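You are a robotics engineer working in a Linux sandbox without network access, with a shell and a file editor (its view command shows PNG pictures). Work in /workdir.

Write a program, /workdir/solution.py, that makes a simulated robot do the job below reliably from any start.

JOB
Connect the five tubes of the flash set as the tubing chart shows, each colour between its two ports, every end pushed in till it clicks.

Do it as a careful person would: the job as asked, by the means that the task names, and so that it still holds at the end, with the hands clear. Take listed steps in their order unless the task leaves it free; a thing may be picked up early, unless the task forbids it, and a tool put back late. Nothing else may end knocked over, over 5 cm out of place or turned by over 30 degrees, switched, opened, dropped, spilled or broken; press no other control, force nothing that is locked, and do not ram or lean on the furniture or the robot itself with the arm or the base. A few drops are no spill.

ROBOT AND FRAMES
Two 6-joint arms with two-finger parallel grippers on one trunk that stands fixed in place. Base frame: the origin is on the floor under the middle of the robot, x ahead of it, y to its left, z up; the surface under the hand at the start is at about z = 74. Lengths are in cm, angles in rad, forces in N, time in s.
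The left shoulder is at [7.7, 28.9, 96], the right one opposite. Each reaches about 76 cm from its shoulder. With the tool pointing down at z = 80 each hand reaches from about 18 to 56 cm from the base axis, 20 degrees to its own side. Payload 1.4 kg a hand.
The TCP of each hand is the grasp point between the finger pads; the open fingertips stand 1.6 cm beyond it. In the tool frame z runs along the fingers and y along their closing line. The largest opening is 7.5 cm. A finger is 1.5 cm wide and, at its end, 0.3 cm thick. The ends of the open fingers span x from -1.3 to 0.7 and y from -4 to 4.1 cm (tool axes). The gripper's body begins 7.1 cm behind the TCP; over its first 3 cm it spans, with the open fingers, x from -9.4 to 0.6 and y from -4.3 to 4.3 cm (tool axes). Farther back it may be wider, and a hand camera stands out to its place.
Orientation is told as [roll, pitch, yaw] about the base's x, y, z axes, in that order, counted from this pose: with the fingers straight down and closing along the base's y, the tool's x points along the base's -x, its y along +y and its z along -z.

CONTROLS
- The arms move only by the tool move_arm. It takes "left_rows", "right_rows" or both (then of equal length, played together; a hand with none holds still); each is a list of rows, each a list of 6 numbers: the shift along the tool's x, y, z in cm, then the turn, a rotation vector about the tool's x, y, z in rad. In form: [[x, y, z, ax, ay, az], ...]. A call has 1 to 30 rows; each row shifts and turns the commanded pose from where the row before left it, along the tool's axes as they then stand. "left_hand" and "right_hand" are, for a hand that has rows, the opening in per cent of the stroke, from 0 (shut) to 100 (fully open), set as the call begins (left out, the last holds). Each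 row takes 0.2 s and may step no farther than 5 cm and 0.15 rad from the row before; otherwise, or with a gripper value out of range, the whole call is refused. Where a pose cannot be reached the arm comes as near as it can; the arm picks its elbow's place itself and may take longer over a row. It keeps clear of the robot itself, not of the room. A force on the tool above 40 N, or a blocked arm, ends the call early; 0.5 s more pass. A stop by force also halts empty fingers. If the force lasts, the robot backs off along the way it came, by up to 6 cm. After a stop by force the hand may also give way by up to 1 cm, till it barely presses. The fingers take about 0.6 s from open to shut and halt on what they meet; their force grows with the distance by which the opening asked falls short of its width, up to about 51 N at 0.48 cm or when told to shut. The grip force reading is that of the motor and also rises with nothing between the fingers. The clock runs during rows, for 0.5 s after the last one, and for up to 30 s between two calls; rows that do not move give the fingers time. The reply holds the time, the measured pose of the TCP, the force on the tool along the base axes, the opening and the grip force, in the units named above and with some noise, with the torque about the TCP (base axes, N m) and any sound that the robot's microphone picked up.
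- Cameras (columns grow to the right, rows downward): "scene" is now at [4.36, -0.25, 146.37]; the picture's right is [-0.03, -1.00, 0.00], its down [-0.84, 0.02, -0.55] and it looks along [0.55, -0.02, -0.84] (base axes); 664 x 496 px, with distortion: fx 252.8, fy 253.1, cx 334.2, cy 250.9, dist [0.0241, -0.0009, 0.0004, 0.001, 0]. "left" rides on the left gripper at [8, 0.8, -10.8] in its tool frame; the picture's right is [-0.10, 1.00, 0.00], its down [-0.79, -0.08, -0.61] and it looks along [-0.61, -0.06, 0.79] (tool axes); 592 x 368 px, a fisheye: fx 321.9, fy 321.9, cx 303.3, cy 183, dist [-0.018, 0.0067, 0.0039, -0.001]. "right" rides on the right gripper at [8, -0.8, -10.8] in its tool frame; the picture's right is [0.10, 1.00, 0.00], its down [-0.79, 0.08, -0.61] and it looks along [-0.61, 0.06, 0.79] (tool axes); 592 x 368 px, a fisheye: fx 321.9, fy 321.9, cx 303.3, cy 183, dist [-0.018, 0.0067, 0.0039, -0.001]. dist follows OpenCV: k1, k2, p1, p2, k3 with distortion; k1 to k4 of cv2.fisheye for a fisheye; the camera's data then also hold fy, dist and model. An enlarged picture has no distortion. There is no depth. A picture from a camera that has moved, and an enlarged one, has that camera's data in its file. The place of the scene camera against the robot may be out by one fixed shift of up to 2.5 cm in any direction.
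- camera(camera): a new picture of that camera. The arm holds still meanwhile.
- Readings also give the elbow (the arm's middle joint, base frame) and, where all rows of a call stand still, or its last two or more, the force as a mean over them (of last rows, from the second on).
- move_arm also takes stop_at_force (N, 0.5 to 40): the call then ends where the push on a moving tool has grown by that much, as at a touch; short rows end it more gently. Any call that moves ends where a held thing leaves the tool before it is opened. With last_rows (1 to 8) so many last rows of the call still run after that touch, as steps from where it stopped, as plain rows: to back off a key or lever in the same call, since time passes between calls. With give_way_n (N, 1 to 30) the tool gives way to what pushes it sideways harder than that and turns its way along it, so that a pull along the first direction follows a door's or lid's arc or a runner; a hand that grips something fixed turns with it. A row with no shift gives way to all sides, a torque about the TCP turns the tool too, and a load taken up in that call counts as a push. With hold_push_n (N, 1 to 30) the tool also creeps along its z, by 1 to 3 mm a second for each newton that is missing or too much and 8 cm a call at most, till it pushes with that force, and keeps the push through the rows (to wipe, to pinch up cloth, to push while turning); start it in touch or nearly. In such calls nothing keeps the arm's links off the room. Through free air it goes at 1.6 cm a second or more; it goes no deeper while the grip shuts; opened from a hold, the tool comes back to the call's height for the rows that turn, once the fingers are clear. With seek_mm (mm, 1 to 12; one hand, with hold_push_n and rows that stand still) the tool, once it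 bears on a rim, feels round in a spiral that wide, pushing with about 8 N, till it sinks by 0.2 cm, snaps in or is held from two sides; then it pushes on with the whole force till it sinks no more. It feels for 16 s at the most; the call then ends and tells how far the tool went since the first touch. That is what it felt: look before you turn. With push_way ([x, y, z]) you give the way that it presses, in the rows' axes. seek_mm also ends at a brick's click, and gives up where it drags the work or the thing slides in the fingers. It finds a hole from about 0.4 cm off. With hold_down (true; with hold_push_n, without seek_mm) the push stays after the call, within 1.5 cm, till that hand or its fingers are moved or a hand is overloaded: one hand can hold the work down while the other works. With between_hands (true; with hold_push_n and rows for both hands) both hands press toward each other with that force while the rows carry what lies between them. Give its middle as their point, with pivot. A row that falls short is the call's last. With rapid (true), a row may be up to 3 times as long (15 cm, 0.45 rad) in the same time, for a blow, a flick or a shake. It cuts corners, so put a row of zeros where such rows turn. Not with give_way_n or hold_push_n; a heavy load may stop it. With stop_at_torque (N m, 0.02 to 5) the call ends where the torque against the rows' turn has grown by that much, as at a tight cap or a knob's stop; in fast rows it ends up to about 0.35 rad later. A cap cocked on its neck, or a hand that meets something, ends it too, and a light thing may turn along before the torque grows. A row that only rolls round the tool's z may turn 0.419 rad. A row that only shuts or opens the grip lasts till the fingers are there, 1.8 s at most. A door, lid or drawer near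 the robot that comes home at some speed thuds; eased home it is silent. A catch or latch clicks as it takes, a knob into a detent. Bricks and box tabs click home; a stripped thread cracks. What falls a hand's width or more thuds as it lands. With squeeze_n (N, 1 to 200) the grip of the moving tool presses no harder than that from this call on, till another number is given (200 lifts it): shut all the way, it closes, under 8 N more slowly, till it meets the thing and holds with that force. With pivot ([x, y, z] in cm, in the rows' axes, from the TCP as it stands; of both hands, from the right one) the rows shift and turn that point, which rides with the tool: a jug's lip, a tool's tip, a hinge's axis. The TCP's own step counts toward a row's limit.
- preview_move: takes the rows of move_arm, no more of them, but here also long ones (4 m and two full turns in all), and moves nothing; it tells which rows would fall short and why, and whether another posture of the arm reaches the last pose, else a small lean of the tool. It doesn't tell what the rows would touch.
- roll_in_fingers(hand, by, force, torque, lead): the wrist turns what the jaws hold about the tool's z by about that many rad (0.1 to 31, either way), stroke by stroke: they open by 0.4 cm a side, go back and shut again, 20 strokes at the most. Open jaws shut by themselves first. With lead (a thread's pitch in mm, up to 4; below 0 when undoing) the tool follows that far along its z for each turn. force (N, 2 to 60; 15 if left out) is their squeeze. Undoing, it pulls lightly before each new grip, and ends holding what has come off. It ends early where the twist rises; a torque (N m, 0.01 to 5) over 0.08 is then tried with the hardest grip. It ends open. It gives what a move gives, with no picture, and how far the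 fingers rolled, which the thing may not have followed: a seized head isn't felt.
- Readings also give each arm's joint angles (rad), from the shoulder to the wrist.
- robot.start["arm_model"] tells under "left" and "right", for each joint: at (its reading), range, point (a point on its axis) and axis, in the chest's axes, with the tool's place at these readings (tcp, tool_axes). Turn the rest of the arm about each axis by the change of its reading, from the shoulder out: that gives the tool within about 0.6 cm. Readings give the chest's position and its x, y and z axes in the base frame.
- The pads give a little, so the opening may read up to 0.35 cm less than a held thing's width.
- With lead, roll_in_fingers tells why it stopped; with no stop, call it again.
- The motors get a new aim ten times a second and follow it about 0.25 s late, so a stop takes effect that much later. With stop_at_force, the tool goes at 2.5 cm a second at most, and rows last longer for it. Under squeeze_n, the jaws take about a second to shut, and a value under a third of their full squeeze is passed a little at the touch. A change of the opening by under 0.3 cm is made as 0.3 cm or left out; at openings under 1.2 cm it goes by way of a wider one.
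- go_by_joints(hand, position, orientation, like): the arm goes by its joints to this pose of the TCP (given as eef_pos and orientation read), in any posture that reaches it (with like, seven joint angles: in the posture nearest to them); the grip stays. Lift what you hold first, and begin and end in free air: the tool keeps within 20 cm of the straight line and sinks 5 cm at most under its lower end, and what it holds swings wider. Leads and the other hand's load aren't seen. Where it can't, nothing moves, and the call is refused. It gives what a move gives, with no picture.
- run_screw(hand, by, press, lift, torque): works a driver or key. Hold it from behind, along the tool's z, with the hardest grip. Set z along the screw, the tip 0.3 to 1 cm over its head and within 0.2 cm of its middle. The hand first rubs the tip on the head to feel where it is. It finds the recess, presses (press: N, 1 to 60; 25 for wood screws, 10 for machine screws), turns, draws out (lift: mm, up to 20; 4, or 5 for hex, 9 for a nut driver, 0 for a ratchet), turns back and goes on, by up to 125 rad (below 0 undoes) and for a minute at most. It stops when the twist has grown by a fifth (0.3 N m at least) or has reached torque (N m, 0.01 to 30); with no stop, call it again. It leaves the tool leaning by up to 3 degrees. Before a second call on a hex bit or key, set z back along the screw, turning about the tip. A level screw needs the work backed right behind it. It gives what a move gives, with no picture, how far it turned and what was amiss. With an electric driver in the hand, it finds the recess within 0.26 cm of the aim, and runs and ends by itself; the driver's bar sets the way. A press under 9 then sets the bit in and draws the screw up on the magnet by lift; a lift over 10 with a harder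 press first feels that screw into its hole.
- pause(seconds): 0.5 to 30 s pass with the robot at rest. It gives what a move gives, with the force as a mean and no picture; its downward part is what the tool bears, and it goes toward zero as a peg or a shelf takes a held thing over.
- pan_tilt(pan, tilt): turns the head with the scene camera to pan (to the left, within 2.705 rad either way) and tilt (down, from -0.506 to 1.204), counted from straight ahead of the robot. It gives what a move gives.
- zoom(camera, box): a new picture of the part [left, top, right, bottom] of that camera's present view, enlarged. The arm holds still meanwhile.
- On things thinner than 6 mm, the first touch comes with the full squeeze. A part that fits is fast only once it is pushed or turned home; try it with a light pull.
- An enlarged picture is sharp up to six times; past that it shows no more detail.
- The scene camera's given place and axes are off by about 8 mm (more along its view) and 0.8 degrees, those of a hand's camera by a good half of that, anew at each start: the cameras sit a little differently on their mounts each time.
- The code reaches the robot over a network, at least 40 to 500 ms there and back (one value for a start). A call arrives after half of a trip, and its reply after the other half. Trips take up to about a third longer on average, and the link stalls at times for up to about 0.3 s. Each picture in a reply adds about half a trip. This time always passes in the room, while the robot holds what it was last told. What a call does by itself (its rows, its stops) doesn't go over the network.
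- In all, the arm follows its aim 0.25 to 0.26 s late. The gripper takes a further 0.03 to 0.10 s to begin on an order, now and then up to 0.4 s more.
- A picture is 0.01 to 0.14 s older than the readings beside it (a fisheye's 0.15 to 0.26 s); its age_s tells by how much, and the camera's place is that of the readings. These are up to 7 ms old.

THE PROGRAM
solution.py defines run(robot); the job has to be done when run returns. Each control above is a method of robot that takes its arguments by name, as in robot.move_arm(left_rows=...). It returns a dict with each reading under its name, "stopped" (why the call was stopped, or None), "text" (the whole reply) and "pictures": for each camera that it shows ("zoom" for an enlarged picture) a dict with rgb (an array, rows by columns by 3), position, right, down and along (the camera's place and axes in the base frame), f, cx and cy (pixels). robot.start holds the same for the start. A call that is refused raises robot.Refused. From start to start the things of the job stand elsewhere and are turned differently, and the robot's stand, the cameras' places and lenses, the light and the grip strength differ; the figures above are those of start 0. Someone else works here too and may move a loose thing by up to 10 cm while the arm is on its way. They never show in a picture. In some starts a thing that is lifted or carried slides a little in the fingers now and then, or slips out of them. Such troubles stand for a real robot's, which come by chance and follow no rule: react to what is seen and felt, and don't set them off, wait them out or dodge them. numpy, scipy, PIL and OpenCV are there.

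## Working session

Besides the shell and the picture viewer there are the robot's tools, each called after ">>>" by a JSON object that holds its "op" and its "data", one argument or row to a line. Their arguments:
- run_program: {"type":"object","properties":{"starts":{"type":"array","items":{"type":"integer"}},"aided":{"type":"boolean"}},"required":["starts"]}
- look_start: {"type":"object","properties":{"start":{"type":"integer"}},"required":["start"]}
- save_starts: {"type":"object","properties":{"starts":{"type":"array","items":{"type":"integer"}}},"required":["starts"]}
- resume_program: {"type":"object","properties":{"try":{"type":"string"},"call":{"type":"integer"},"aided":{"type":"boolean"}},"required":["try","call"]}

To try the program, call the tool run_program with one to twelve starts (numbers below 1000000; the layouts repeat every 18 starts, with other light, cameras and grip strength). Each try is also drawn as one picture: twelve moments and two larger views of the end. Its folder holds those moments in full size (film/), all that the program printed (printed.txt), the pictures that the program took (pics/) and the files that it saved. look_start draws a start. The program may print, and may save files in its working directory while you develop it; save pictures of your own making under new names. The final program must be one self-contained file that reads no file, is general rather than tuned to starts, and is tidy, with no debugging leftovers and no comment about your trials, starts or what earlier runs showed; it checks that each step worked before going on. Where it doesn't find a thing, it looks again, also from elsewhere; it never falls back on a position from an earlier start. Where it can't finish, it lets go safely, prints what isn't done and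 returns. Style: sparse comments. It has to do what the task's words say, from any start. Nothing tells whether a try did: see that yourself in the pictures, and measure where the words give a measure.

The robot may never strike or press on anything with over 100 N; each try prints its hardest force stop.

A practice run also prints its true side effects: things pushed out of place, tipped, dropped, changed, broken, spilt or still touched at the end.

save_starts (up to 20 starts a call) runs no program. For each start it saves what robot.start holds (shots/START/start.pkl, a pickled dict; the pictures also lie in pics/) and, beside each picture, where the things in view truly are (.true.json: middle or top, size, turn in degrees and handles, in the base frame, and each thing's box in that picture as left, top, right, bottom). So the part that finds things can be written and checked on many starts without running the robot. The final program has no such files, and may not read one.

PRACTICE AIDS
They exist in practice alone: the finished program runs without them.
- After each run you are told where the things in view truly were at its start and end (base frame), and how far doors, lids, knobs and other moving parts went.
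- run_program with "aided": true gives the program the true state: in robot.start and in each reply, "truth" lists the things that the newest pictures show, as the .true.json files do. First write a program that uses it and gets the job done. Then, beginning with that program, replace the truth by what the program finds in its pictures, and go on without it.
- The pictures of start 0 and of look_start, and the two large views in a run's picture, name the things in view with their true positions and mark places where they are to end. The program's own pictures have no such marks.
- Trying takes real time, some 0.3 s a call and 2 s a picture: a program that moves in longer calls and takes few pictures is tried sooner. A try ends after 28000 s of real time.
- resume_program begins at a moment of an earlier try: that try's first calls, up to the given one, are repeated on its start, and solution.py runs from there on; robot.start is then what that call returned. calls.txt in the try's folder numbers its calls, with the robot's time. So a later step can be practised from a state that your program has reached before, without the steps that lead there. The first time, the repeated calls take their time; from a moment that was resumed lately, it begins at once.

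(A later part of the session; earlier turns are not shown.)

>>> {"op": "run_program", "data": {
  "starts": [172,139,142,161,168,159,112,128,144,163,115,155]
}}

```text
start 172: the program ran to its end; ended at 899 s after 503 calls; force stops 0; side effects: none; picture: runs/027_start172/film.png
truly, at the start (base frame, cm): red tube middle [39.0, 10.7, 74.3]; red tube end middle [39.8, 26.7, 74.6], turned 177.0 degrees; red tube end middle [38.3, -5.3, 74.6], turned 177.0 degrees; blue tube middle [41.3, -31.1, 74.4]; blue tube end middle [34.2, -17.2, 74.7], turned -52.0 degrees; blue tube end middle [43.5, -46.7, 74.6], turned 171.0 degrees; yellow tube middle [38.9, -31.5, 74.3]; yellow tube end middle [39.0, -11.8, 74.6], turned 179.0 degrees; yellow tube end middle [39.0, -51.2, 74.6], turned -179.0 degrees; green tube middle [45.5, 19.3, 74.3]; green tube end middle [43.8, 38.2, 74.6], turned -175.0 degrees; green tube end middle [47.2, 0.5, 74.6], turned -175.0 degrees; black tube middle [42.4, -6.4, 74.3]; black tube end middle [42.0, 13.8, 74.6], turned -179.0 degrees; black tube end middle [42.7, -26.7, 74.6], turned -179.0 degrees; bleed knob middle [54.0, 47.0, 75.3], turned -90.0 degrees
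truly, at the end (base frame, cm): red tube middle [39.4, 9.0, 75.1]; red tube end middle [47.2, 16.7, 76.6], turned 66.0 degrees; red tube end middle [47.2, 3.9, 76.5], turned 179.0 degrees; blue tube middle [39.0, 4.6, 75.4]; blue tube end middle [47.2, 11.2, 76.6], turned 32.0 degrees; blue tube end middle [47.2, -1.5, 76.6], turned 107.0 degrees; yellow tube middle [40.0, -19.7, 75.4]; yellow tube end middle [47.2, -7.0, 76.6], turned 61.0 degrees; yellow tube end middle [47.2, -27.2, 76.6], turned 98.0 degrees; green tube middle [38.0, -23.9, 75.5]; green tube end middle [47.2, -14.2, 76.6], turned 93.0 degrees; green tube end middle [47.2, -32.8, 76.6], turned 62.0 degrees; black tube middle [37.9, -30.5, 75.1]; black tube end middle [47.2, -19.8, 76.6], turned -93.0 degrees; black tube end middle [47.2, -41.0, 76.5], turned 179.0 degrees; vacuum gauge middle [53.0, 55.0, 75.4], turned -90.0 degrees
17 steps [] All five tubes are connected.

start 139: the program ran to its end; ended at 945 s after 507 calls; force stops 0; side effects: none; picture: runs/027_start139/film.png
truly, at the start (base frame, cm): red tube middle [41.5, 33.2, 74.3]; red tube end middle [44.3, 49.0, 74.6], turned 169.0 degrees; red tube end middle [38.8, 17.4, 74.6], turned 169.0 degrees; blue tube middle [44.7, -17.1, 74.3]; blue tube end middle [44.2, -1.1, 74.6], turned -178.0 degrees; blue tube end middle [45.1, -33.1, 74.6], turned -178.0 degrees; yellow tube middle [46.0, -6.3, 74.3]; yellow tube end middle [45.0, 13.4, 74.6], turned -177.0 degrees; yellow tube end middle [47.0, -26.0, 74.6], turned -177.0 degrees; green tube middle [43.6, 29.7, 74.3]; green tube end middle [48.5, 47.9, 74.6], turned 167.0 degrees; green tube end middle [39.2, 11.3, 74.6], turned 170.0 degrees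; black tube middle [42.1, 2.8, 74.3]; black tube end middle [43.5, 23.0, 74.6], turned 169.0 degrees; black tube end middle [41.6, -17.4, 74.6], turned 175.0 degrees; mug middle [49.0, -55.0, 77.7], turned -50.0 degrees
truly, at the end (base frame, cm): red tube middle [39.0, 30.1, 75.3]; red tube end middle [47.2, 36.8, 76.6], turned -74.0 degrees; red tube end middle [47.2, 24.0, 76.6], turned -87.0 degrees; blue tube middle [39.0, 24.5, 75.6]; blue tube end middle [47.2, 31.2, 76.6], turned -113.0 degrees; blue tube end middle [47.2, 18.5, 76.6], turned -82.0 degrees; yellow tube middle [37.8, 2.5, 75.2]; yellow tube end middle [47.2, 13.0, 76.6], turned 58.0 degrees; yellow tube end middle [47.2, -7.2, 76.6], turned -135.0 degrees; green tube middle [38.0, -3.9, 75.5]; green tube end middle [47.2, 5.8, 76.6], turned -178.0 degrees; green tube end middle [47.2, -12.8, 76.6], turned 71.0 degrees; black tube middle [37.7, -10.8, 75.2]; black tube end middle [47.2, 0.2, 76.6], turned 108.0 degrees; black tube end middle [47.2, -21.0, 76.6], turned 1.0 degrees; mug middle [49.0, -55.0, 77.7], turned -50.0 degrees
17 steps [' rim'] All five tubes are connected.

start 142: the program ran to its end; ended at 951 s after 519 calls; force stops 0; side effects: none; picture: runs/027_start142/film.png
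truly, at the start (base frame, cm): red tube middle [39.2, 30.1, 74.3]; red tube end middle [40.5, 46.1, 74.6], turned 175.0 degrees; red tube end middle [38.0, 14.1, 74.6], turned 175.0 degrees; blue tube middle [45.5, -18.3, 74.3]; blue tube end middle [45.1, -2.3, 74.6], turned -179.0 degrees; blue tube end middle [45.9, -34.2, 74.6], turned -178.0 degrees; yellow tube middle [38.7, -17.7, 74.3]; yellow tube end middle [40.2, 2.0, 74.6], turned 176.0 degrees; yellow tube end middle [37.1, -37.3, 74.6], turned 176.0 degrees; green tube middle [32.9, 17.1, 74.3]; green tube end middle [33.3, 36.0, 74.6], turned 179.0 degrees; green tube end middle [32.4, -1.9, 74.6], turned 178.0 degrees; black tube middle [47.4, 4.5, 74.3]; black tube end middle [47.2, 24.8, 74.6], turned -180.0 degrees; black tube end middle [47.5, -15.7, 74.6], turned 180.0 degrees
truly, at the end (base frame, cm): red tube middle [39.0, 20.2, 75.3]; red tube end middle [47.2, 26.8, 76.6], turned -82.0 degrees; red tube end middle [47.2, 14.0, 76.6], turned 162.0 degrees; blue tube middle [39.0, 14.7, 75.4]; blue tube end middle [47.2, 21.2, 76.5], turned -73.0 degrees; blue tube end middle [47.2, 8.5, 76.6], turned -116.0 degrees; yellow tube middle [37.8, -7.5, 75.3]; yellow tube end middle [47.2, 3.0, 76.6], turned 62.0 degrees; yellow tube end middle [47.2, -17.2, 76.6], turned 17.0 degrees; green tube middle [38.8, -15.2, 75.3]; green tube end middle [47.2, -4.2, 76.6], turned 21.0 degrees; green tube end middle [47.2, -22.8, 76.6], turned -173.0 degrees; black tube middle [37.8, -20.7, 75.3]; black tube end middle [47.2, -9.8, 76.6], turned 106.0 degrees; black tube end middle [47.2, -31.0, 76.6], turned -44.0 degrees; mug middle [49.0, -65.0, 77.7], turned -50.0 degrees
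17 steps [' rim'] All five tubes are connected.

start 161: the program ran to its end; ended at 1234 s after 602 calls; force stops 0; side effects: none; picture: runs/027_start161/film.png
truly, at the start (base frame, cm): red tube middle [39.9, 26.7, 74.3]; red tube end middle [42.9, 42.5, 74.6], turned 169.0 degrees; red tube end middle [37.0, 11.0, 74.6], turned 169.0 degrees; blue tube middle [33.2, -19.3, 74.3]; blue tube end middle [33.2, -3.3, 74.6], turned 180.0 degrees; blue tube end middle [33.2, -35.3, 74.6], turned -179.0 degrees; yellow tube middle [46.8, -16.8, 74.3]; yellow tube end middle [47.1, 2.9, 74.6], turned 180.0 degrees; yellow tube end middle [46.5, -36.6, 74.6], turned 179.0 degrees; green tube middle [44.9, 11.8, 74.3]; green tube end middle [43.9, 30.7, 74.6], turned -177.0 degrees; green tube end middle [45.9, -7.1, 74.6], turned -177.0 degrees; black tube middle [42.6, 1.8, 74.3]; black tube end middle [43.5, 22.0, 74.6], turned 178.0 degrees; black tube end middle [41.8, -18.4, 74.6], turned 177.0 degrees; mug middle [49.0, -60.0, 77.7], turned -50.0 degrees
truly, at the end (base frame, cm): red tube middle [39.0, 25.2, 75.3]; red tube end middle [47.2, 31.8, 76.6], turned -91.0 degrees; red tube end middle [47.2, 19.0, 76.5], turned -135.0 degrees; blue tube middle [38.9, 19.7, 75.5]; blue tube end middle [47.2, 26.2, 76.6], turned -116.0 degrees; blue tube end middle [47.2, 13.5, 76.6], turned -69.0 degrees; yellow tube middle [37.7, -2.4, 75.4]; yellow tube end middle [47.2, 8.0, 76.6], turned -131.0 degrees; yellow tube end middle [47.2, -12.2, 76.6], turned 79.0 degrees; green tube middle [38.1, -8.8, 75.2]; green tube end middle [47.2, 0.8, 76.6], turned -152.0 degrees; green tube end middle [47.2, -17.8, 76.6], turned 89.0 degrees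; black tube middle [37.6, -15.9, 75.4]; black tube end middle [47.1, -4.8, 76.7], turned 179.0 degrees; black tube end middle [47.2, -26.0, 76.6], turned 168.0 degrees; mug middle [49.0, -60.0, 77.7], turned -50.0 degrees
22 steps ['HALTED stopped in row 6 (right hand): the held ', 'HALTED stopped in row 7 (right hand): the held '] All five tubes are connected.

start 168: the program ran to its end; ended at 900 s after 471 calls; force stops 0; side effects: none; picture: runs/027_start168/film.png
truly, at the start (base frame, cm): red tube middle [41.2, 33.9, 74.3]; red tube end middle [44.9, 49.5, 74.6], turned 170.0 degrees; red tube end middle [37.4, 18.3, 74.7], turned -106.0 degrees; blue tube middle [34.7, -20.0, 74.3]; blue tube end middle [35.9, -4.0, 74.6], turned 176.0 degrees; blue tube end middle [33.6, -35.9, 74.6], turned 177.0 degrees; yellow tube middle [42.5, -18.3, 74.3]; yellow tube end middle [40.3, 1.3, 74.6], turned -173.0 degrees; yellow tube end middle [44.7, -37.9, 74.6], turned -173.0 degrees; green tube middle [38.8, 21.4, 74.3]; green tube end middle [33.4, 39.5, 74.6], turned -165.0 degrees; green tube end middle [42.6, 2.9, 74.6], turned -178.0 degrees; black tube middle [44.8, -4.1, 74.3]; black tube end middle [44.5, 16.2, 74.6], turned -179.0 degrees; black tube end middle [45.0, -24.3, 74.6], turned 180.0 degrees
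truly, at the end (base frame, cm): red tube middle [39.1, 24.7, 75.3]; red tube end middle [47.2, 31.8, 76.6], turned 88.0 degrees; red tube end middle [47.2, 19.0, 76.6], turned -106.0 degrees; blue tube middle [39.0, 19.7, 75.5]; blue tube end middle [47.2, 26.2, 76.6], turned -122.0 degrees; blue tube end middle [47.2, 13.5, 76.6], turned -82.0 degrees; yellow tube middle [37.8, -2.5, 75.3]; yellow tube end middle [47.2, 8.0, 76.6], turned 110.0 degrees; yellow tube end middle [47.2, -12.2, 76.6], turned -107.0 degrees; green tube middle [38.0, -8.9, 75.5]; green tube end middle [47.2, 0.8, 76.6], turned -131.0 degrees; green tube end middle [47.2, -17.8, 76.6], turned -42.0 degrees; black tube middle [37.7, -15.8, 75.2]; black tube end middle [47.2, -4.8, 76.6], turned -116.0 degrees; black tube end middle [47.2, -26.0, 76.6], turned -88.0 degrees; mug middle [49.0, -60.0, 77.7], turned -50.0 degrees
14 steps [' rim'] All five tubes are connected.

start 159: the program ran to its end; ended at 1084 s after 521 calls; force stops 0; side effects: none; picture: runs/027_start159/film.png
truly, at the start (base frame, cm): red tube middle [42.1, 29.1, 74.3]; red tube end middle [46.7, 44.4, 74.6], turned 163.0 degrees; red tube end middle [37.6, 13.7, 74.6], turned 163.0 degrees; blue tube middle [43.5, -14.2, 74.3]; blue tube end middle [45.4, 1.7, 74.7], turned -98.0 degrees; blue tube end middle [40.9, -29.9, 74.7], turned -102.0 degrees; yellow tube middle [41.2, -21.4, 74.3]; yellow tube end middle [40.4, -1.7, 74.6], turned 176.0 degrees; yellow tube end middle [43.2, -41.0, 74.6], turned -177.0 degrees; green tube middle [44.9, 8.7, 74.3]; green tube end middle [44.2, 27.6, 74.6], turned -179.0 degrees; green tube end middle [45.7, -10.2, 74.6], turned 163.0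 degrees; black tube middle [42.7, -3.4, 74.4]; black tube end middle [41.5, 16.8, 74.6], turned 162.0 degrees; black tube end middle [44.7, -23.6, 74.7], turned -87.0 degrees
truly, at the end (base frame, cm): red tube middle [39.0, 20.1, 75.3]; red tube end middle [47.2, 26.8, 76.6], turned -92.0 degrees; red tube end middle [47.2, 14.0, 76.6], turned -89.0 degrees; blue tube middle [39.0, 14.9, 75.4]; blue tube end middle [47.2, 21.2, 76.6], turned -51.0 degrees; blue tube end middle [47.2, 8.5, 76.6], turned -123.0 degrees; yellow tube middle [37.8, -7.3, 75.2]; yellow tube end middle [47.2, 3.0, 76.6], turned 122.0 degrees; yellow tube end middle [47.2, -17.2, 76.6], turned -82.0 degrees; green tube middle [38.1, -13.9, 75.4]; green tube end middle [47.2, -4.2, 76.6], turned 121.0 degrees; green tube end middle [47.2, -22.8, 76.6], turned -79.0 degrees; black tube middle [37.6, -20.6, 75.4]; black tube end middle [47.2, -9.8, 76.7], turned -171.0 degrees; black tube end middle [47.2, -31.0, 76.6], turned -107.0 degrees; mug middle [49.0, -65.0, 77.7], turned -50.0 degrees
17 steps ['HALTED there is no room for the hand ', ' rim'] All five tubes are connected.

start 112: the program ran to its end; ended at 866 s after 467 calls; force stops 1, the hardest at 40 N; side effects: none; picture: runs/027_start112/film.png
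truly, at the start (base frame, cm): red tube middle [41.5, 18.9, 74.3]; red tube end middle [42.3, 34.9, 74.6], turned 176.0 degrees; red tube end middle [40.7, 2.9, 74.6], turned 177.0 degrees; blue tube middle [35.6, -31.5, 74.3]; blue tube end middle [36.8, -15.6, 74.6], turned 176.0 degrees; blue tube end middle [34.5, -47.5, 74.6], turned 176.0 degrees; yellow tube middle [39.7, -25.7, 74.3]; yellow tube end middle [40.5, -6.0, 74.6], turned 178.0 degrees; yellow tube end middle [39.0, -45.4, 74.6], turned 178.0 degrees; green tube middle [36.6, 22.3, 74.3]; green tube end middle [38.3, 41.1, 74.6], turned 175.0 degrees; green tube end middle [35.0, 3.4, 74.6], turned 174.0 degrees; black tube middle [44.1, 2.7, 74.3]; black tube end middle [45.6, 22.9, 74.6], turned 176.0 degrees; black tube end middle [42.6, -17.4, 74.6], turned 175.0 degrees
truly, at the end (base frame, cm): red tube middle [39.1, 14.9, 75.3]; red tube end middle [47.2, 21.8, 76.6], turned -89.0 degrees; red tube end middle [47.2, 9.0, 76.6], turned 112.0 degrees; blue tube middle [39.0, 9.9, 75.6]; blue tube end middle [47.2, 16.2, 76.6], turned 89.0 degrees; blue tube end middle [47.2, 3.5, 76.6], turned 89.0 degrees; yellow tube middle [37.8, -12.4, 75.1]; yellow tube end middle [47.2, -2.0, 76.6], turned -34.0 degrees; yellow tube end middle [47.2, -22.2, 76.6], turned -115.0 degrees; green tube middle [39.3, -18.9, 75.7]; green tube end middle [47.2, -9.2, 76.6], turned 101.0 degrees; green tube end middle [47.2, -27.8, 76.6], turned -106.0 degrees; black tube middle [38.1, -26.1, 75.5]; black tube end middle [47.2, -14.8, 76.6], turned -156.0 degrees; black tube end middle [47.2, -36.0, 76.6], turned -11.0 degrees; mug middle [49.0, -70.0, 77.7], turned -50.0 degrees
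15 steps ['HALTED stopped in row 1 (right hand): the force', 'seat green'] All five tubes are connected.

start 128: the program ran to its end; ended at 1148 s after 577 calls; force stops 0; side effects: none; picture: runs/027_start128/film.png
truly, at the start (base frame, cm): red tube middle [39.8, 27.7, 74.3]; red tube end middle [40.0, 43.8, 74.6], turned 179.0 degrees; red tube end middle [39.6, 11.7, 74.6], turned 179.0 degrees; blue tube middle [44.8, -17.2, 74.3]; blue tube end middle [46.7, -1.5, 74.6], turned 169.0 degrees; blue tube end middle [41.3, -32.8, 74.6], turned 159.0 degrees; yellow tube middle [47.5, -12.2, 74.3]; yellow tube end middle [47.6, 7.5, 74.6], turned 176.0 degrees; yellow tube end middle [47.2, -32.0, 74.6], turned 175.0 degrees; green tube middle [34.0, 25.6, 74.3]; green tube end middle [35.1, 44.5, 74.6], turned 177.0 degrees; green tube end middle [32.8, 6.8, 74.6], turned 176.0 degrees; black tube middle [46.1, -3.5, 74.4]; black tube end middle [47.7, 16.7, 74.6], turned 174.0 degrees; black tube end middle [45.7, -23.7, 74.7], turned -94.0 degrees
truly, at the end (base frame, cm): red tube middle [39.0, 20.1, 75.3]; red tube end middle [47.2, 26.8, 76.6], turned -36.0 degrees; red tube end middle [47.2, 14.0, 76.6], turned -57.0 degrees; blue tube middle [39.0, 14.7, 75.5]; blue tube end middle [47.2, 21.2, 76.6], turned -92.0 degrees; blue tube end middle [47.2, 8.5, 76.6], turned -89.0 degrees; yellow tube middle [38.0, -6.9, 75.3]; yellow tube end middle [47.2, 3.0, 76.6], turned -39.0 degrees; yellow tube end middle [47.2, -17.2, 76.6], turned -68.0 degrees; green tube middle [38.0, -13.8, 75.3]; green tube end middle [47.1, -4.2, 76.7], turned 176.0 degrees; green tube end middle [47.2, -22.8, 76.6], turned 115.0 degrees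; black tube middle [37.7, -20.8, 75.3]; black tube end middle [47.2, -9.8, 76.6], turned 150.0 degrees; black tube end middle [47.2, -31.0, 76.6], turned -17.0 degrees; mug middle [49.0, -65.0, 77.7], turned -50.0 degrees
20 steps [] All five tubes are connected.

start 144: the program ran to its end; ended at 1096 s after 558 calls; force stops 0; side effects: none; picture: runs/027_start144/film.png
truly, at the start (base frame, cm): red tube middle [45.2, 10.8, 74.3]; red tube end middle [44.2, 26.8, 74.6], turned -175.0 degrees; red tube end middle [46.0, -5.2, 74.6], turned -180.0 degrees; blue tube middle [35.2, -25.5, 74.3]; blue tube end middle [35.6, -9.5, 74.6], turned 179.0 degrees; blue tube end middle [34.9, -41.5, 74.6], turned 179.0 degrees; yellow tube middle [45.6, -21.2, 74.3]; yellow tube end middle [38.0, -3.6, 74.7], turned -51.0 degrees; yellow tube end middle [49.5, -40.4, 74.6], turned -169.0 degrees; green tube middle [41.9, 26.0, 74.3]; green tube end middle [37.7, 44.4, 74.6], turned -167.0 degrees; green tube end middle [46.7, 7.8, 74.7], turned -73.0 degrees; black tube middle [41.8, -4.2, 74.3]; black tube end middle [41.6, 15.9, 74.6], turned -174.0 degrees; black tube end middle [44.0, -24.0, 74.6], turned -161.0 degrees
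truly, at the end (base frame, cm): red tube middle [39.0, 20.1, 75.4]; red tube end middle [47.2, 26.8, 76.6], turned 106.0 degrees; red tube end middle [47.2, 14.0, 76.6], turned 25.0 degrees; blue tube middle [38.9, 14.6, 75.6]; blue tube end middle [47.2, 21.2, 76.6], turned -113.0 degrees; blue tube end middle [47.2, 8.5, 76.6], turned -80.0 degrees; yellow tube middle [37.8, -7.5, 75.2]; yellow tube end middle [47.2, 3.0, 76.6], turned -111.0 degrees; yellow tube end middle [47.2, -17.2, 76.6], turned -148.0 degrees; green tube middle [38.0, -13.8, 75.5]; green tube end middle [47.2, -4.2, 76.6], turned -99.0 degrees; green tube end middle [47.2, -22.8, 76.6], turned 145.0 degrees; black tube middle [37.7, -20.7, 75.1]; black tube end middle [47.2, -9.8, 76.6], turned 50.0 degrees; black tube end middle [47.2, -31.0, 76.6], turned 102.0 degrees; mug middle [49.0, -65.0, 77.7], turned -50.0 degrees
18 steps [' rim', ' rim', 'HALTED the plug sits askew in the fingers ', 'HALTED the plug sits askew in the fingers '] All five tubes are connected.

start 163: the program ran to its end; ended at 1021 s after 567 calls; force stops 0; side effects: none; picture: runs/027_start163/film.png
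truly, at the start (base frame, cm): red tube middle [45.3, 30.5, 74.3]; red tube end middle [48.1, 46.3, 74.6], turned 169.0 degrees; red tube end middle [42.6, 14.7, 74.6], turned 169.0 degrees; blue tube middle [41.4, -14.5, 74.3]; blue tube end middle [42.1, 1.4, 74.6], turned 177.0 degrees; blue tube end middle [40.7, -30.5, 74.6], turned 178.0 degrees; yellow tube middle [49.7, -4.6, 74.3]; yellow tube end middle [51.6, 14.9, 74.6], turned 175.0 degrees; yellow tube end middle [46.9, -24.1, 74.6], turned 170.0 degrees; green tube middle [49.9, 18.3, 74.4]; green tube end middle [48.2, 37.2, 74.6], turned 178.0 degrees; green tube end middle [52.3, -0.4, 74.7], turned -83.0 degrees; black tube middle [47.8, 2.2, 74.4]; black tube end middle [46.6, 22.4, 74.6], turned 169.0 degrees; black tube end middle [50.5, -17.8, 74.7], turned -83.0 degrees; mug middle [54.0, -55.0, 77.7], turned -50.0 degrees
truly, at the end (base frame, cm): red tube middle [44.6, 28.0, 75.4]; red tube end middle [52.2, 36.7, 76.6], turned -46.0 degrees; red tube end middle [52.1, 23.9, 76.6], turned 100.0 degrees; blue tube middle [43.9, 24.6, 76.0]; blue tube end middle [52.2, 31.2, 76.7], turned 155.0 degrees; blue tube end middle [52.2, 18.5, 76.6], turned -83.0 degrees; yellow tube middle [42.8, 2.7, 75.3]; yellow tube end middle [52.2, 13.0, 76.6], turned 91.0 degrees; yellow tube end middle [52.2, -7.2, 76.6], turned 75.0 degrees; green tube middle [43.1, -4.0, 75.1]; green tube end middle [52.2, 5.8, 76.6], turned 98.0 degrees; green tube end middle [52.2, -12.8, 76.6], turned -175.0 degrees; black tube middle [42.7, -10.8, 75.3]; black tube end middle [52.2, 0.2, 76.6], turned -99.0 degrees; black tube end middle [52.2, -21.0, 76.6], turned -43.0 degrees; mug middle [54.0, -55.0, 77.7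], turned -50.0 degrees
20 steps ['seat yellow'] All five tubes are connected.

start 115: the program ran to its end; ended at 1310 s after 603 calls; force stops 0; side effects: none; picture: runs/027_start115/film.png
truly, at the start (base frame, cm): red tube middle [47.3, 18.8, 74.3]; red tube end middle [48.6, 34.8, 74.6], turned 174.0 degrees; red tube end middle [46.1, 2.8, 74.6], turned 174.0 degrees; blue tube middle [33.1, -27.1, 74.3]; blue tube end middle [33.3, -11.2, 74.6], turned 179.0 degrees; blue tube end middle [32.9, -43.1, 74.6], turned 180.0 degrees; yellow tube middle [43.5, -16.2, 74.3]; yellow tube end middle [39.5, 3.1, 74.6], turned -172.0 degrees; yellow tube end middle [47.8, -35.4, 74.6], turned -170.0 degrees; green tube middle [34.6, 17.2, 74.3]; green tube end middle [34.4, 36.2, 74.6], turned -179.0 degrees; green tube end middle [34.7, -1.7, 74.6], turned 180.0 degrees; black tube middle [44.1, 5.1, 74.3]; black tube end middle [45.8, 25.2, 74.6], turned 165.0 degrees; black tube end middle [41.5, -15.0, 74.7], turned -99.0 degrees
truly, at the end (base frame, cm): red tube middle [39.0, 20.1, 75.3]; red tube end middle [47.2, 26.8, 76.6], turned 81.0 degrees; red tube end middle [47.2, 14.0, 76.6], turned 121.0 degrees; blue tube middle [39.0, 14.6, 75.4]; blue tube end middle [47.2, 21.2, 76.6], turned 12.0 degrees; blue tube end middle [47.2, 8.5, 76.6], turned 116.0 degrees; yellow tube middle [37.8, -6.7, 75.1]; yellow tube end middle [47.2, 3.0, 76.6], turned 87.0 degrees; yellow tube end middle [47.2, -17.2, 76.6], turned 82.0 degrees; green tube middle [38.0, -13.9, 75.3]; green tube end middle [47.2, -4.2, 76.6], turned -31.0 degrees; green tube end middle [47.2, -22.8, 76.6], turned -88.0 degrees; black tube middle [37.6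, -20.6, 75.4]; black tube end middle [47.2, -9.8, 76.6], turned -90.0 degrees; black tube end middle [47.2, -31.0, 76.6], turned -90.0 degrees; mug middle [49.0, -65.0, 77.7], turned -50.0 degrees
21 steps [' rim'] All five tubes are connected.

start 155: the program ran to its end; ended at 1037 s after 575 calls; force stops 0; side effects: none; picture: runs/027_start155/film.png
truly, at the start (base frame, cm): red tube middle [43.2, 18.3, 74.3]; red tube end middle [39.0, 33.8, 74.6], turned -165.0 degrees; red tube end middle [47.4, 2.9, 74.6], turned -165.0 degrees; blue tube middle [35.8, -30.9, 74.3]; blue tube end middle [36.3, -14.9, 74.6], turned 178.0 degrees; blue tube end middle [35.4, -46.9, 74.6], turned 179.0 degrees; yellow tube middle [43.0, -27.9, 74.4]; yellow tube end middle [39.9, -8.4, 74.7], turned -85.0 degrees; yellow tube end middle [46.0, -47.4, 74.6], turned 164.0 degrees; green tube middle [33.3, 12.7, 74.3]; green tube end middle [33.8, 31.6, 74.6], turned 179.0 degrees; green tube end middle [32.8, -6.2, 74.6], turned 178.0 degrees; black tube middle [42.2, -13.9, 74.4]; black tube end middle [41.3, 6.3, 74.6], turned 167.0 degrees; black tube end middle [46.5, -33.4, 74.7], turned -70.0 degrees
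truly, at the end (base frame, cm): red tube middle [39.0, 15.2, 75.4]; red tube end middle [47.2, 21.8, 76.6], turned -93.0 degrees; red tube end middle [47.2, 9.0, 76.6], turned -160.0 degrees; blue tube middle [38.9, 9.6, 75.7]; blue tube end middle [47.2, 16.2, 76.6], turned 67.0 degrees; blue tube end middle [47.2, 3.5, 76.6], turned -11.0 degrees; yellow tube middle [37.8, -12.6, 75.2]; yellow tube end middle [47.2, -2.0, 76.6], turned 29.0 degrees; yellow tube end middle [47.2, -22.2, 76.6], turned -79.0 degrees; green tube middle [38.1, -18.9, 75.3]; green tube end middle [47.2, -9.2, 76.6], turned 116.0 degrees; green tube end middle [47.2, -27.8, 76.6], turned 82.0 degrees; black tube middle [37.7, -25.6, 75.3]; black tube end middle [47.2, -14.8, 76.6], turned 74.0 degrees; black tube end middle [47.2, -36.0, 76.6], turned -118.0 degrees; mug middle [49.0, -70.0, 77.7], turned -50.0 degrees
21 steps ['HALTED the plug sits askew in the fingers ', 'seat red'] All five tubes are connected.
```

```bash
cd /workdir; cut -c1-260 runs/027_start112/log.txt | grep -v '^$'; echo ------; grep -v '^$' runs/027_start163/log.txt | cut -c1-260
```

```text
left 7 7 [-0.35 -0.41  0.06] [48.03 21.84 73.8   0.  ] [-18.8 -74.1]
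right 7 7 [0.09 0.62 0.34] [47.65 20.73 73.89 -0.02] [-18.8 -74.1]
 yel:conn 8.1--15
[86] r connect yellow b0.3 [ -8.  -28.1   1.5] PUMP OUT seen 0.19,0.01|0.97 down [-0.03  0.03  0.2 ] F6 held p0|0.49 more 0.07 push 6:1.59 snap
 yel:conn 0.4-30
[149] r connect yellow b0.3 [-10.7 -56.3  -1.4] COLUMN IN seen 0.39,-0.02|0.97 down [-0.08 -0.09  0.37] F9 held p0|0.49 more 0.02 push 8:1.47 snap
 gre:move 10.5--16 red:conn 2.0--24
[207] l connect red b0.3 [ -7.7 -18.6  -1.6] PUMP A seen 0.17,-0.00|0.97 down [-0.03 -0.03  0.11] F4 held p0|0.51 more 0.00 push 7:1.43 snap
 red:conn 0.3-30
[271] l connect red b0.3 [-7.  11.4  1. ] SOLVENTS A seen 0.16,-0.00|0.97 down [0.01 0.12 0.18] F7 held p-0|0.47 more 0.03 push 8:1.51 snap
 gre:move 14.3--16
[327] r move green b0.8 [-13.4 -17.5   1.5] [ -9.5 -59.8   1.5   4.5] seen 0.36,-0.04|0.92 down [-0.    0.02  0.29] F7
 blu:move 23.5--4 gre:conn 7.8--16
[370] r connect green b0.3 [-11.7 -23.4   1.6] DETECTOR IN seen 0.28,-0.02|0.94 down [0.   0.01 0.3 ] F4 held p3|0.46 more 0.03 push 7:1.52 snap
 gre:conn 0.2-30
[432] r connect green b0.3 [ -9.5 -61.6  -1.3] COLUMN OUT seen 0.44,-0.03|0.97 down [-0.02 -0.05  0.45] F8 held p-1|0.46 more 0.01 push 8:1.45 snap
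 blu:move 12.5--4
[489] l move blue b-0.4 [-11.2 -37.1  -1.7] [-7.5 10.9 -1.6  4.5] seen 0.20,0.02|0.92 down [ 0.01 -0.05  0.56] F3
 bla:move 21.6-0 blu:conn 5.5--4
[530] l connect blue b0.3 [ -7.8 -20.5  -1.6] PUMP B seen 0.15,0.03|0.96 down [-0.05 -0.02  0.13] F6 held p4|0.52 more 0.15 push 6:1.40 snap
 blu:conn 0.4-30
[592] l connect blue b0.3 [-9.9  5.3  1.2] SOLVENTS B seen 0.16,-0.00|0.97 down [-0.05  0.18  0.2 ] F9 held p0|0.49 more 0.01 push 8:1.41 snap
 bla:move 22.7-0
[650] r move black b0.8 [ -5.8 -38.4  -1.6] [ -8.6 -67.1  -1.    4.5] seen 0.12,-0.04|0.74 down [-0.03  0.07  0.22] F6
 bla:move 12.3-0
[687] r move black b3.3 [ -9.1 -31.6   1.3] [-10.5 -36.3   1.1   1.8] seen 0.10,0.00|0.85 down [0.19 0.06 0.29] F13
  HALTED stopped in row 1 (right hand): the force on the tool passed its limit at 40 N (the reading 
(DETECTOR IN out 0.11) bla:conn 15.6-0
[719] r connect black b0.0 [ -7.5 -26.7   1.3] DETECTOR OUT seen 0.18,0.02|0.90 down [-0.05  0.21  0.15] F10 held p1|0.47 more 0.04 push 6:1.47 snap
(DETECTOR IN out 0.11) bla:conn 1.4-30
[777] r connect black b0.3 [ -8.4 -67.6  -1.2] COLLECT IN seen 0.46,0.00|0.86 down [-0.02 -0.1   0.49] F9 held p-1|0.46 more 0.02 push 6:1.37 snap
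(DETECTOR IN out 0.11)
[828] r seat green b0.3 [ -1.7 -31.    0. ] DETECTOR IN push 5:0.52
All five tubes are connected.
------
left 7 7 [-0.52  0.28  0.6 ] [52.05 36.79 73.79  0.01] [-18.9 -74.2]
right 7 7 [ 0.38 -0.14 -0.23] [52.11 37.2  73.78  0.02] [-18.9 -74.2]
 red:conn 0.9--3
[82] l connect red b0.3 [-10.8 -21.7  -1.7] PUMP A seen 0.44,-0.02|0.97 down [-0.04 -0.08  0.19] F5 held p-1|0.48 more 0.01 push 8:1.33 snap
 red:conn 0.2-30
[144] l connect red b0.3 [-5.1 10.7  1. ] SOLVENTS A seen 0.29,-0.00|0.97 down [-0.04  0.04  0.2 ] F9 held p1|0.49 more 0.19 push 6:1.13 snap
 blu:move 6.5--6
[194] l move blue b-0.4 [-11.4 -35.   -1.6] [ -9.5 -17.7  -1.9   1.8] seen 0.38,-0.00|0.93 down [-0.07  0.06  0.26] F6
 blu:conn 1.9--6
[230] l connect blue b0.3 [ -9.8 -17.8   1.3] SOLVENTS B seen 0.20,0.01|0.97 down [0.03 0.1  0.22] F6 held p1|0.47 more 0.05 push 7:1.22 snap
 blu:conn 0.3-62
[287] l connect blue b0.3 [-16.6 -29.   -1.6] PUMP B seen 0.29,-0.04|0.97 down [-0.04  0.02  0.3 ] F5 held p-0|0.49 more -0.02 push 8:1.35 snap
 gre:move 48.7--14 bla:move 4.6--20
[344] r move black b-0.4 [ -2.9 -55.   -1.4] [-12.4 -66.1  -1.3   4.5] seen 0.11,-0.05|0.82 down [-0.02 -0.06  0.4 ] F7
 bla:conn 0.7--20
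[380] r connect black b0.3 [-12.7 -65.5  -1.3] COLLECT IN seen 0.19,-0.03|0.82 down [ 0.   -0.08  0.24] F7 held p-2|0.46 more 0.03 push 7:1.47 snap
 bla:conn 0.8-30
[438] l connect black b0.3 [ -7.8 -26.8   1.1] DETECTOR OUT seen 0.19,0.03|0.95 down [0.03 0.   0.26] F3 held p-1|0.49 more 0.08 push 6:1.49 snap
 gre:rake 44.6--11
[494] r rake green b3.3 [ -0.5 -33.    1.6] [ -6.  -33.    1.6   0. ] down [-0.06 -0.07  0.24] [-4.3  -3.19  4.29]
 gre:move 36.5--3
[528] l move green b17.3 [ -6.6 -20.4  -1.7] [ -7.7 -27.9  -1.8   1.8] seen 0.10,0.00|0.57 down [-0.02 -0.03  0.2 ] F6
 gre:move 17.2--3
[565] l move green b0.8 [-5.4 -7.9 -1.7] [-14.3 -15.3  -2.    4.5] seen 0.20,0.02|0.82 down [-0.06  0.03  0.17] F7
 gre:move 23.2--3
[605] r move green b14.3 [-10.2 -26.6   1.6] [-15.4 -32.1   1.6   1.8] seen 0.10,0.00|0.82 down [-0.02 -0.04  0.49] F6
 gre:conn 3.8--3
[641] r connect green b0.3 [ -3.4 -52.   -1.1] COLUMN OUT seen 0.07,-0.01|0.96 down [ 0.   -0.12  0.19] F5 held p0|0.47 more 0.02 push 7:1.41 snap
 gre:conn 1.3-30
[702] r connect green b0.3 [-14.8 -19.8   1.4] DETECTOR IN seen 0.29,0.04|0.97 down [-0.05  0.07  0.28] F5 held p-1|0.46 more 0.07 push 5:1.55 snap
 yel:move 24.2-0
[757] l move yellow b4.3 [ -4.6 -26.4   1.2] [ -7.3 -27.7   1.2   1.8] seen 0.10,0.00|0.83 down [0.02 0.05 0.17] F4
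 yel:move 14.4-0
[795] l move yellow b0.8 [ -6.  -24.2  -1.9] [ -8.7 -12.1  -2.    4.5] seen 0.39,0.04|0.94 down [-0.04  0.06  0.21] F5
 yel:conn 13.1-0
[834] l connect yellow b0.3 [ -8.8 -11.1   1.3] PUMP OUT seen 0.26,-0.04|0.95 down [-0.05  0.18  0.23] F6 held p-6|0.44 more 0.01 push 8:1.57 snap
(PUMP OUT out 0.22) yel:move 9.0-30
[895] r move yellow b7.3 [-10.7 -44.6  -1. ] [-11.5 -47.5  -1.    1.8] seen 0.00,0.00|0.84 down [ 0.03 -0.07  0.2 ] F7
(PUMP OUT out 0.24) yel:conn 2.1-30
[933] r connect yellow b0.3 [ -7.8 -53.3  -1. ] COLUMN IN seen 0.07,-0.02|0.97 down [0.   0.05 0.21] F5 held p-1|0.47 more 0.02 push 6:1.65 snap
(PUMP OUT out 0.24)
[987] l seat yellow b0.3 [ -1.8 -23.8   0. ] PUMP OUT push 5:0.73
All five tubes are connected.
```

```bash
cd /workdir && grep -v '^$' runs/027_start161/log.txt | cut -c1-260; echo -----; grep -v '^$' runs/027_start128/log.txt | cut -c1-260; cat t41.py
```

```text
left 7 7 [ 0.54 -0.3   0.69] [48.05 32.09 73.84 -0.  ] [-18.8 -74.2]
right 7 7 [0.08 0.22 0.69] [48.03 33.47 73.64  0.03] [-18.8 -74.2]
 red:conn 0.8--8
[94] l connect red b0.3 [-11.5 -20.4  -1.8] PUMP A seen 0.16,-0.03|0.97 down [-0.11 -0.06  0.12] F7 held p-1|0.47 more 0.07 push 7:1.45 snap
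 red:conn 0.2-30
[162] l connect red b0.3 [-5.8 10.7  1. ] SOLVENTS A seen 0.36,0.01|0.97 down [-0.04  0.16  0.13] F14 held p-0|0.47 more 0.13 push 6:1.26 snap
 blu:move 8.4--6
[221] l move blue b0.8 [-15.3 -36.   -1.6] [-13.2   2.2  -1.5   4.5] seen 0.35,-0.01|0.93 down [-0.03  0.    0.21] F5
 blu:conn 2.8--6
[264] l connect blue b0.3 [-13.3   2.9   1.7] SOLVENTS B seen 0.44,-0.00|0.96 down [-0.06  0.12  0.22] F8 held p3|0.48 more 0.06 push 7:1.33 snap
 blu:conn 0.4-30
[334] l connect blue b0.3 [-13.6 -29.6  -1.5] PUMP B seen 0.26,-0.03|0.97 down [-0.11 -0.1   0.17] F13 held p1|0.48 more 0.18 push 7:1.34 snap
 yel:move 32.2--7 bla:move 10.5--18
[405] r move black b0.8 [ -6.7 -49.4  -1.6] [-12.3 -65.   -0.7   1.8] seen 0.09,-0.03|0.74 down [-0.03  0.04  0.19] F5
 bla:conn 1.5--18
[447] r connect black b0.3 [-12.  -65.7  -1. ] COLLECT IN seen 0.06,0.01|0.86 down [-0.05 -0.01  0.19] F9 held p-0|0.46 more 0.15 push 5:1.20 snap
 bla:conn 0.7-30
[506] r connect black b0.3 [ -9.4 -28.4   1. ] DETECTOR OUT seen 0.04,0.02|0.90 down [-0.07  0.03  0.23] F8 held p-1|0.47 more 0.04 push 7:1.40 snap
 gre:move 32.5--11
[568] l move green b7.3 [ -3.2 -31.6  -1.4] [ -5.3 -33.1  -1.5   1.8] seen 0.10,0.00|0.78 down [0.03 0.   0.3 ] F5
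 yel:move 34.1--3 gre:move 12.3--11
[608] r move green b-0.4 [ -4.3 -40.7   1.6] [-10.8 -61.7   1.9   4.5] seen 0.16,-0.01|0.92 down [-0.    0.03  0.15] F5
  HALTED stopped in row 6 (right hand): the held thing left the tool; the commanded pose is now the 
 yel:move 33.7--3 gre:move 12.9--11
[646] r move green b-0.4 [ -5.3 -44.3   1.6] [ -8.1 -60.3   1.8   4.5] seen 0.14,-0.02|0.92 down [0.02 0.   0.15] F8
 yel:rake 26.8--4 gre:conn 4.3--11
[690] r connect green b0.3 [ -8.2 -59.9  -1.4] COLUMN OUT seen 0.17,0.04|0.91 down [-0.04 -0.06  0.18] F3 held p11|0.44 more 0.04 push 5:1.39 snap
 gre:conn 1.1-30
[759] l connect green b0.3 [ -6.  -22.1   1. ] DETECTOR IN seen 0.08,0.01|0.95 down [0.05 0.03 0.15] F5 held p-1|0.46 more 0.03 push 6:1.57 snap
 yel:move 36.4-0
[822] r move yellow b0.8 [ -2.  -67.6   1.6] [ -8.3 -65.1   1.3   1.8] seen 0.32,-0.04|0.93 down [-0.   -0.01  0.41] F10
  HALTED stopped in row 7 (right hand): the held thing left the tool; the commanded pose is now the 
 yel:move 38.3-0
[857] r move yellow b0.8 [ -5.5 -67.7   1.5] [-10.9 -62.4   0.5   1.8] seen 0.31,-0.04|0.93 down [0.   0.   0.18] F6
 yel:move 43.1-0
[895] r move yellow b0.8 [-11.  -62.8   0.6] [-11.2 -58.3   0.1   1.8] seen 0.10,0.02|0.96 down [-0.08  0.    0.2 ] F8
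 yel:rake 45.2-0
[930] l rake yellow b11.3 [ -0.4 -38.5  -1.6] [ -6.  -38.5  -1.6   0. ] down [0.15 0.05 0.09] [-1.46 -0.39  7.39]
 yel:move 38.7-0
[971] r move yellow b7.3 [ -3.9 -34.7   1.4] [ -7.9 -35.    1.5   1.8] seen 0.10,0.00|0.65 down [-0.02 -0.01  0.41] F4
 yel:move 25.5-0
[1010] l move yellow b-0.4 [ -6.3 -27.4   1.3] [ -8.8 -12.1   1.4   4.5] seen 0.18,-0.01|0.93 down [ 0.03 -0.    0.13] F5
 yel:conn 8.8-0
[1055] l connect yellow b0.3 [-12.  -51.7  -1.6] COLUMN IN seen 0.44,-0.02|0.97 down [-0.1   0.08  0.21] F3 held p-0|0.50 more 0.05 push 5:1.51 snap
 yel:move 7.1-30
[1126] l move yellow b19.3 [-13.  -30.8  -1.6] [-14.2 -33.5  -1.5   1.8] seen 0.30,0.00|0.90 down [-0.05 -0.09  0.19] F9
 yel:conn 3.7-30
[1167] r connect yellow b0.3 [-11.5 -15.    1.3] PUMP OUT seen 0.51,-0.03|0.97 down [0.02 0.01 0.31] F4 held p3|0.49 more 0.03 push 6:1.47 snap
All five tubes are connected.
-----
left 7 7 [-0.64  0.26  0.83] [47.47 26.96 73.97  0.  ] [-18.8 -74.2]
right 7 7 [0.11 0.05 0.23] [47.42 26.92 73.8   0.  ] [-18.8 -74.2]
 bla:move 16.7-4
[93] r move black b14.3 [ -3.4 -36.2   1.5] [ -6.1 -39.7   1.    1.8] seen 0.00,0.00|0.81 down [-0.02  0.01  0.34] F5
 yel:rake 34.0-17 red:conn 2.2--11
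[129] l connect red b0.3 [ -8.9 -14.7  -1.6] PUMP A seen 0.13,-0.02|0.97 down [-0.02 -0.03  0.07] F5 held p-0|0.52 more -0.01 push 8:1.50 snap
 red:conn 0.2-30
[196] l connect red b0.3 [-10.6  11.4   1.3] SOLVENTS A seen 0.38,0.02|0.97 down [-0.11  0.07  0.06] F15 held p1|0.52 more 0.01 push 7:1.29 snap
 yel:rake 34.0-17
[260] l rake yellow b4.3 [ -0.4 -23.6  -1.6] [ -4.5 -23.6  -1.6   0. ] down [0.18 0.   0.14] [-4.47  2.38  7.37]
 yel:move 33.9-7 gre:move 6.5--7
[294] r move green b0.8 [-15.7 -19.2   1.5] [-11.3 -61.5   1.5   1.8] seen 0.24,-0.04|0.93 down [-0.02 -0.03  0.39] F4
 yel:move 36.6--12 gre:conn 1.5--17
[334] r connect green b0.3 [-11.2 -62.2  -1.6] COLUMN OUT seen 0.20,-0.01|0.96 down [-0.01 -0.08  0.16] F8 held p-1|0.52 more 0.01 push 8:1.41 snap
 gre:conn 0.6-30
[398] r connect green b0.3 [-13.1 -21.6   1.2] DETECTOR IN seen 0.20,0.02|0.97 down [-0.12 -0.01  0.32] F9 held p-1|0.51 more 0.06 push 7:1.44 snap
 yel:move 39.2-7
[457] r move yellow b5.3 [ -3.8 -24.4   1.6] [ -6.4 -25.8   1.9   4.5] seen 0.20,0.00|0.81 down [0.02 0.07 0.06] F6
 yel:move 31.4--6
[504] l move yellow b0.3 [ -7.5 -21.2  -1.3] [-10.9 -27.5  -2.3   1.8] seen 0.14,0.00|0.92 down [0.02 0.07 0.1 ] F5
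 yel:rake 23.2--6
[547] r rake yellow b5.3 [ -0.9 -56.7  -1.6] [ -3.  -56.7  -1.6   0. ] down [0.01 0.02 0.11] [-2.62 -0.02  7.17]
 yel:move 22.2--86
[581] r move yellow b-0.4 [ -3.4 -62.4  -1.5] [ -9.2 -53.1  -1.2   4.5] seen 0.24,-0.01|0.97 down [-0.05  0.01  0.32] F13
 blu:move 27.4--3 yel:conn 9.4--6
[623] r connect yellow b0.3 [-13.8 -15.8   2.1] PUMP OUT seen 0.36,0.02|0.97 down [-0.09 -0.03  0.22] F6 held p-0|0.53 more 0.03 push 6:1.72 snap
 yel:conn 3.0-30
[696] r connect yellow b0.3 [ -9.6 -56.3  -1.4] COLUMN IN seen 0.16,-0.02|0.97 down [-0.05 -0.02  0.23] F5 held p-0|0.56 more 0.02 push 7:1.42 snap
 bla:move 31.5--4
[762] l move black b3.3 [ -4.  -17.3   1.3] [ -8.2 -22.1   1.2   1.8] seen 0.10,0.00|0.82 down [ 0.03 -0.02  0.28] F5
 bla:move 21.8--4
[804] r move black b-0.4 [ -4.3 -56.2  -1.1] [ -9.5 -68.2  -1.2   4.5] seen 0.21,-0.00|0.82 down [-0.08  0.01  0.37] F10
 blu:move 12.2-0 bla:conn 7.9--4
[844] r connect black b0.3 [ -8.6 -28.7   1.4] DETECTOR OUT seen 0.02,0.05|0.84 down [-0.13  0.07  0.15] F9 held p0|0.50 more 0.03 push 8:1.44 snap
 bla:conn 0.7-30
[916] r connect black b0.3 [ -9.8 -68.2  -1.2] COLLECT IN seen 0.18,-0.01|0.84 down [-0.09 -0.04  0.28] F5 held p-1|0.53 more 0.03 push 8:1.31 snap
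 blu:move 14.0-0
[976] l move blue b-0.4 [ -4.1 -27.6  -1.5] [-11.4   9.9  -1.6   4.5] seen 0.21,-0.03|0.92 down [ 0.05 -0.02  0.  ] F4
 blu:conn 4.3-0
[1018] l connect blue b0.3 [-11.3   5.3   1.5] SOLVENTS B seen 0.24,-0.04|0.91 down [0.01 0.17 0.15] F8 held p6|0.52 more 0.01 push 8:1.38 snap
 blu:conn 0.5-30
[1087] l connect blue b0.3 [ -8.3 -25.8  -0.9] PUMP B seen 0.08,0.04|0.90 down [-0.   -0.03  0.24] F9 held p5|0.48 more 0.08 push 7:1.32 snap
All five tubes are connected.
"""per survey, how far each plug stands out: t41.py RUN..."""
from pv import *
for a in sys.argv[1:]:
    print(a)
    for run,n,ds,vs,st in surveys([a,0,99,1]):
        plan=Plan(vs,(-22,-78),(10,36));row=[]
        for colour,ports in CHART.items():
            for port in ports:
                (x,y,yaw),score=climb(partial(plan.likeness,colour,z=PORT_Z),[-BODY-0.1,PORTS[port],0],(0.35,0.1,0.05),6,200)
                row.append(f"{0.06-BODY-x:5.2f}|{score*100:2.0f}" if score>0.45 and abs(y-PORTS[port])<0.45 else ' '*8)
        print(f"{n:2d}",*row)
```

```bash
cd /workdir && cat lg.py; python lg.py 027_start112 700 720 right 2>&1 | cut -c1-220 | head -40; grep -n "passed its limit" -r runs/027_start112/calls.txt | cut -c1-500
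```

```text
import sys,pickle,glob
from job import *
np.set_printoptions(precision=2,suppress=True,linewidth=220)
def calls(run):
    f=open(f'{run}/calls.pkl','rb');out=[]
    while True:
        try: out.append(pickle.load(f))
        except Exception: return out
def rundir(a): return glob.glob(f'/workdir/runs/{a}*')[0]
if __name__=='__main__':
    run=rundir(sys.argv[1]);C=calls(run);t0,t1=float(sys.argv[2]),float(sys.argv[3]);h=sys.argv[4]
    st=pickle.load(open(run+'/start.pkl','rb'));cal=Calibration({k:Chain(st,k) for k in HANDS},vec(0,0,0),0)
    for c in C:
        r=c['read']
        if t0<=r['time_s']<=t1:
            cal.x=c['x'];R=Rotation.from_euler('xyz',r[h+'_orientation']).as_matrix()@DOWN;q=np.array(r[h+'_joint angles'])[JOINTS]
            p,Rt=cal.true_pose(h,np.array(r[h+'_eef_pos']),R,q);aim=c['aims'][HANDS.index(h)]
            e=Rotation.from_matrix(Rt@DOWN).as_euler('yxz')
            print(c['n'],r['time_s'],'/'.join(c['fn'][:2]),'tip',p+Rt@TIP,'ytl',vec(e[2],-e[0],e[1]),'lag',aim[0]-r[h+'_eef_pos'],round(np.linalg.norm(rotvec(aim[1]@R.T)),2),'q',q,'F',r[h+'_contact_force'],r[h+'_finger_gap'],r.get('heard',''),(r['stopped'] or '')[:70])
367 700.7 take/move tip [ -9.02 -31.67   2.11] ytl [ 1.35  0.2  -0.  ] lag [ 0.11  0.04 -0.1 ] 0.01 q [ 0.61  0.61  1.85  0.44  1.45 -0.78] F [-1.4, -0.1, 0.8] 1.46  
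368 702.5 take/move tip [ -8.94 -31.6    0.94] ytl [ 1.35  0.2  -0.01] lag [ 0.05 -0.02 -0.19] 0.01 q [ 0.61  0.64  1.86  0.4   1.45 -0.78] F [0.2, -0.7, 0.5] 1.46  
369 703.7 take/move tip [ -8.93 -31.59   0.83] ytl [ 1.35  0.2  -0.  ] lag [ 0.01 -0.05 -0.29] 0.01 q [ 0.61  0.65  1.85  0.4   1.45 -0.78] F [-1.7, -1.2, 2.5] 1.46  
370 705.0 take/move tip [ -8.86 -31.56   0.66] ytl [ 1.35  0.2  -0.  ] lag [-0.06 -0.08 -0.34] 0.01 q [ 0.61  0.65  1.85  0.4   1.45 -0.78] F [-1.8, -0.2, 3.2] 1.46  
371 706.2 take/move tip [ -8.8  -31.56   0.54] ytl [ 1.35  0.2  -0.01] lag [-0.12 -0.07 -0.45] 0.01 q [ 0.61  0.66  1.85  0.39  1.45 -0.78] F [-0.2, -0.1, 7.4] 1.44  
372 707.4 take/move tip [ -8.8  -31.57   0.41] ytl [ 1.35  0.2  -0.01] lag [-0.12 -0.06 -0.53] 0.01 q [ 0.61  0.66  1.85  0.38  1.45 -0.78] F [-0.8, -1.6, 8.3] 1.44  
373 708.6 take/move tip [ -8.78 -31.56   0.29] ytl [ 1.35  0.2  -0.01] lag [-0.13 -0.07 -0.63] 0.01 q [ 0.61  0.67  1.85  0.38  1.45 -0.78] F [-0.6, -0.8, 12.4] 1.44  
374 709.5 take/move tip [ -8.72 -31.58   0.34] ytl [ 1.34  0.2  -0.01] lag [-0.2  -0.05 -0.57] 0.01 q [ 0.61  0.66  1.85  0.38  1.45 -0.78] F [-0.2, 0.5, 6.4] 1.46  
375 710.5 close_on/take tip [ -8.66 -31.49   0.34] ytl [ 1.34  0.21 -0.01] lag [-0.24 -0.14 -0.58] 0.01 q [ 0.61  0.66  1.86  0.37  1.45 -0.78] F [1.8, 2.4, 2.1] 0.65  stopped in row 1 (right hand): the force on the tool
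376 712.1 let_go/withdraw tip [ -8.7  -31.52   0.32] ytl [ 1.34  0.21 -0.01] lag [0.02 0.05 0.02] 0.0 q [ 0.6   0.66  1.86  0.37  1.44 -0.78] F [-1.5, 0.5, 0.4] 1.95  
377 713.5 withdraw/perform tip [ -8.68 -31.59   8.29] ytl [ 1.35  0.2  -0.  ] lag [-0.03  0.07  0.24] 0.01 q [ 0.6   0.5   1.75  0.65  1.44 -0.78] F [-0.1, 0.4, -0.6] 1.95  
378 719.0 withdraw/perform tip [-29.43 -72.86  24.72] ytl [-1.14 -0.07  0.  ] lag [-0.06  0.06 -0.19] 0.01 q [-1.1   0.15  1.59  1.4   1.57 -0.  ] F [1.7, -2.5, 0.4] 1.95  
379 719.0 overview/survey tip [-29.43 -72.86  24.72] ytl [-1.14 -0.07  0.  ] lag [-0.06  0.06 -0.19] 0.01 q [-1.1   0.15  1.59  1.4   1.57 -0.  ] F [1.7, -2.5, 0.4] 1.95  
380 719.0 overview/survey tip [-29.43 -72.86  24.72] ytl [-1.14 -0.07  0.  ] lag [-0.06  0.06 -0.19] 0.01 q [-1.1   0.15  1.59  1.4   1.57 -0.  ] F [1.7, -2.5, 0.4] 1.95  
381 719.0 overview/survey tip [-29.43 -72.86  24.72] ytl [-1.14 -0.07  0.  ] lag [-0.06  0.06 -0.19] 0.01 q [-1.1   0.15  1.59  1.4   1.57 -0.  ] F [1.7, -2.5, 0.4] 1.95  
```

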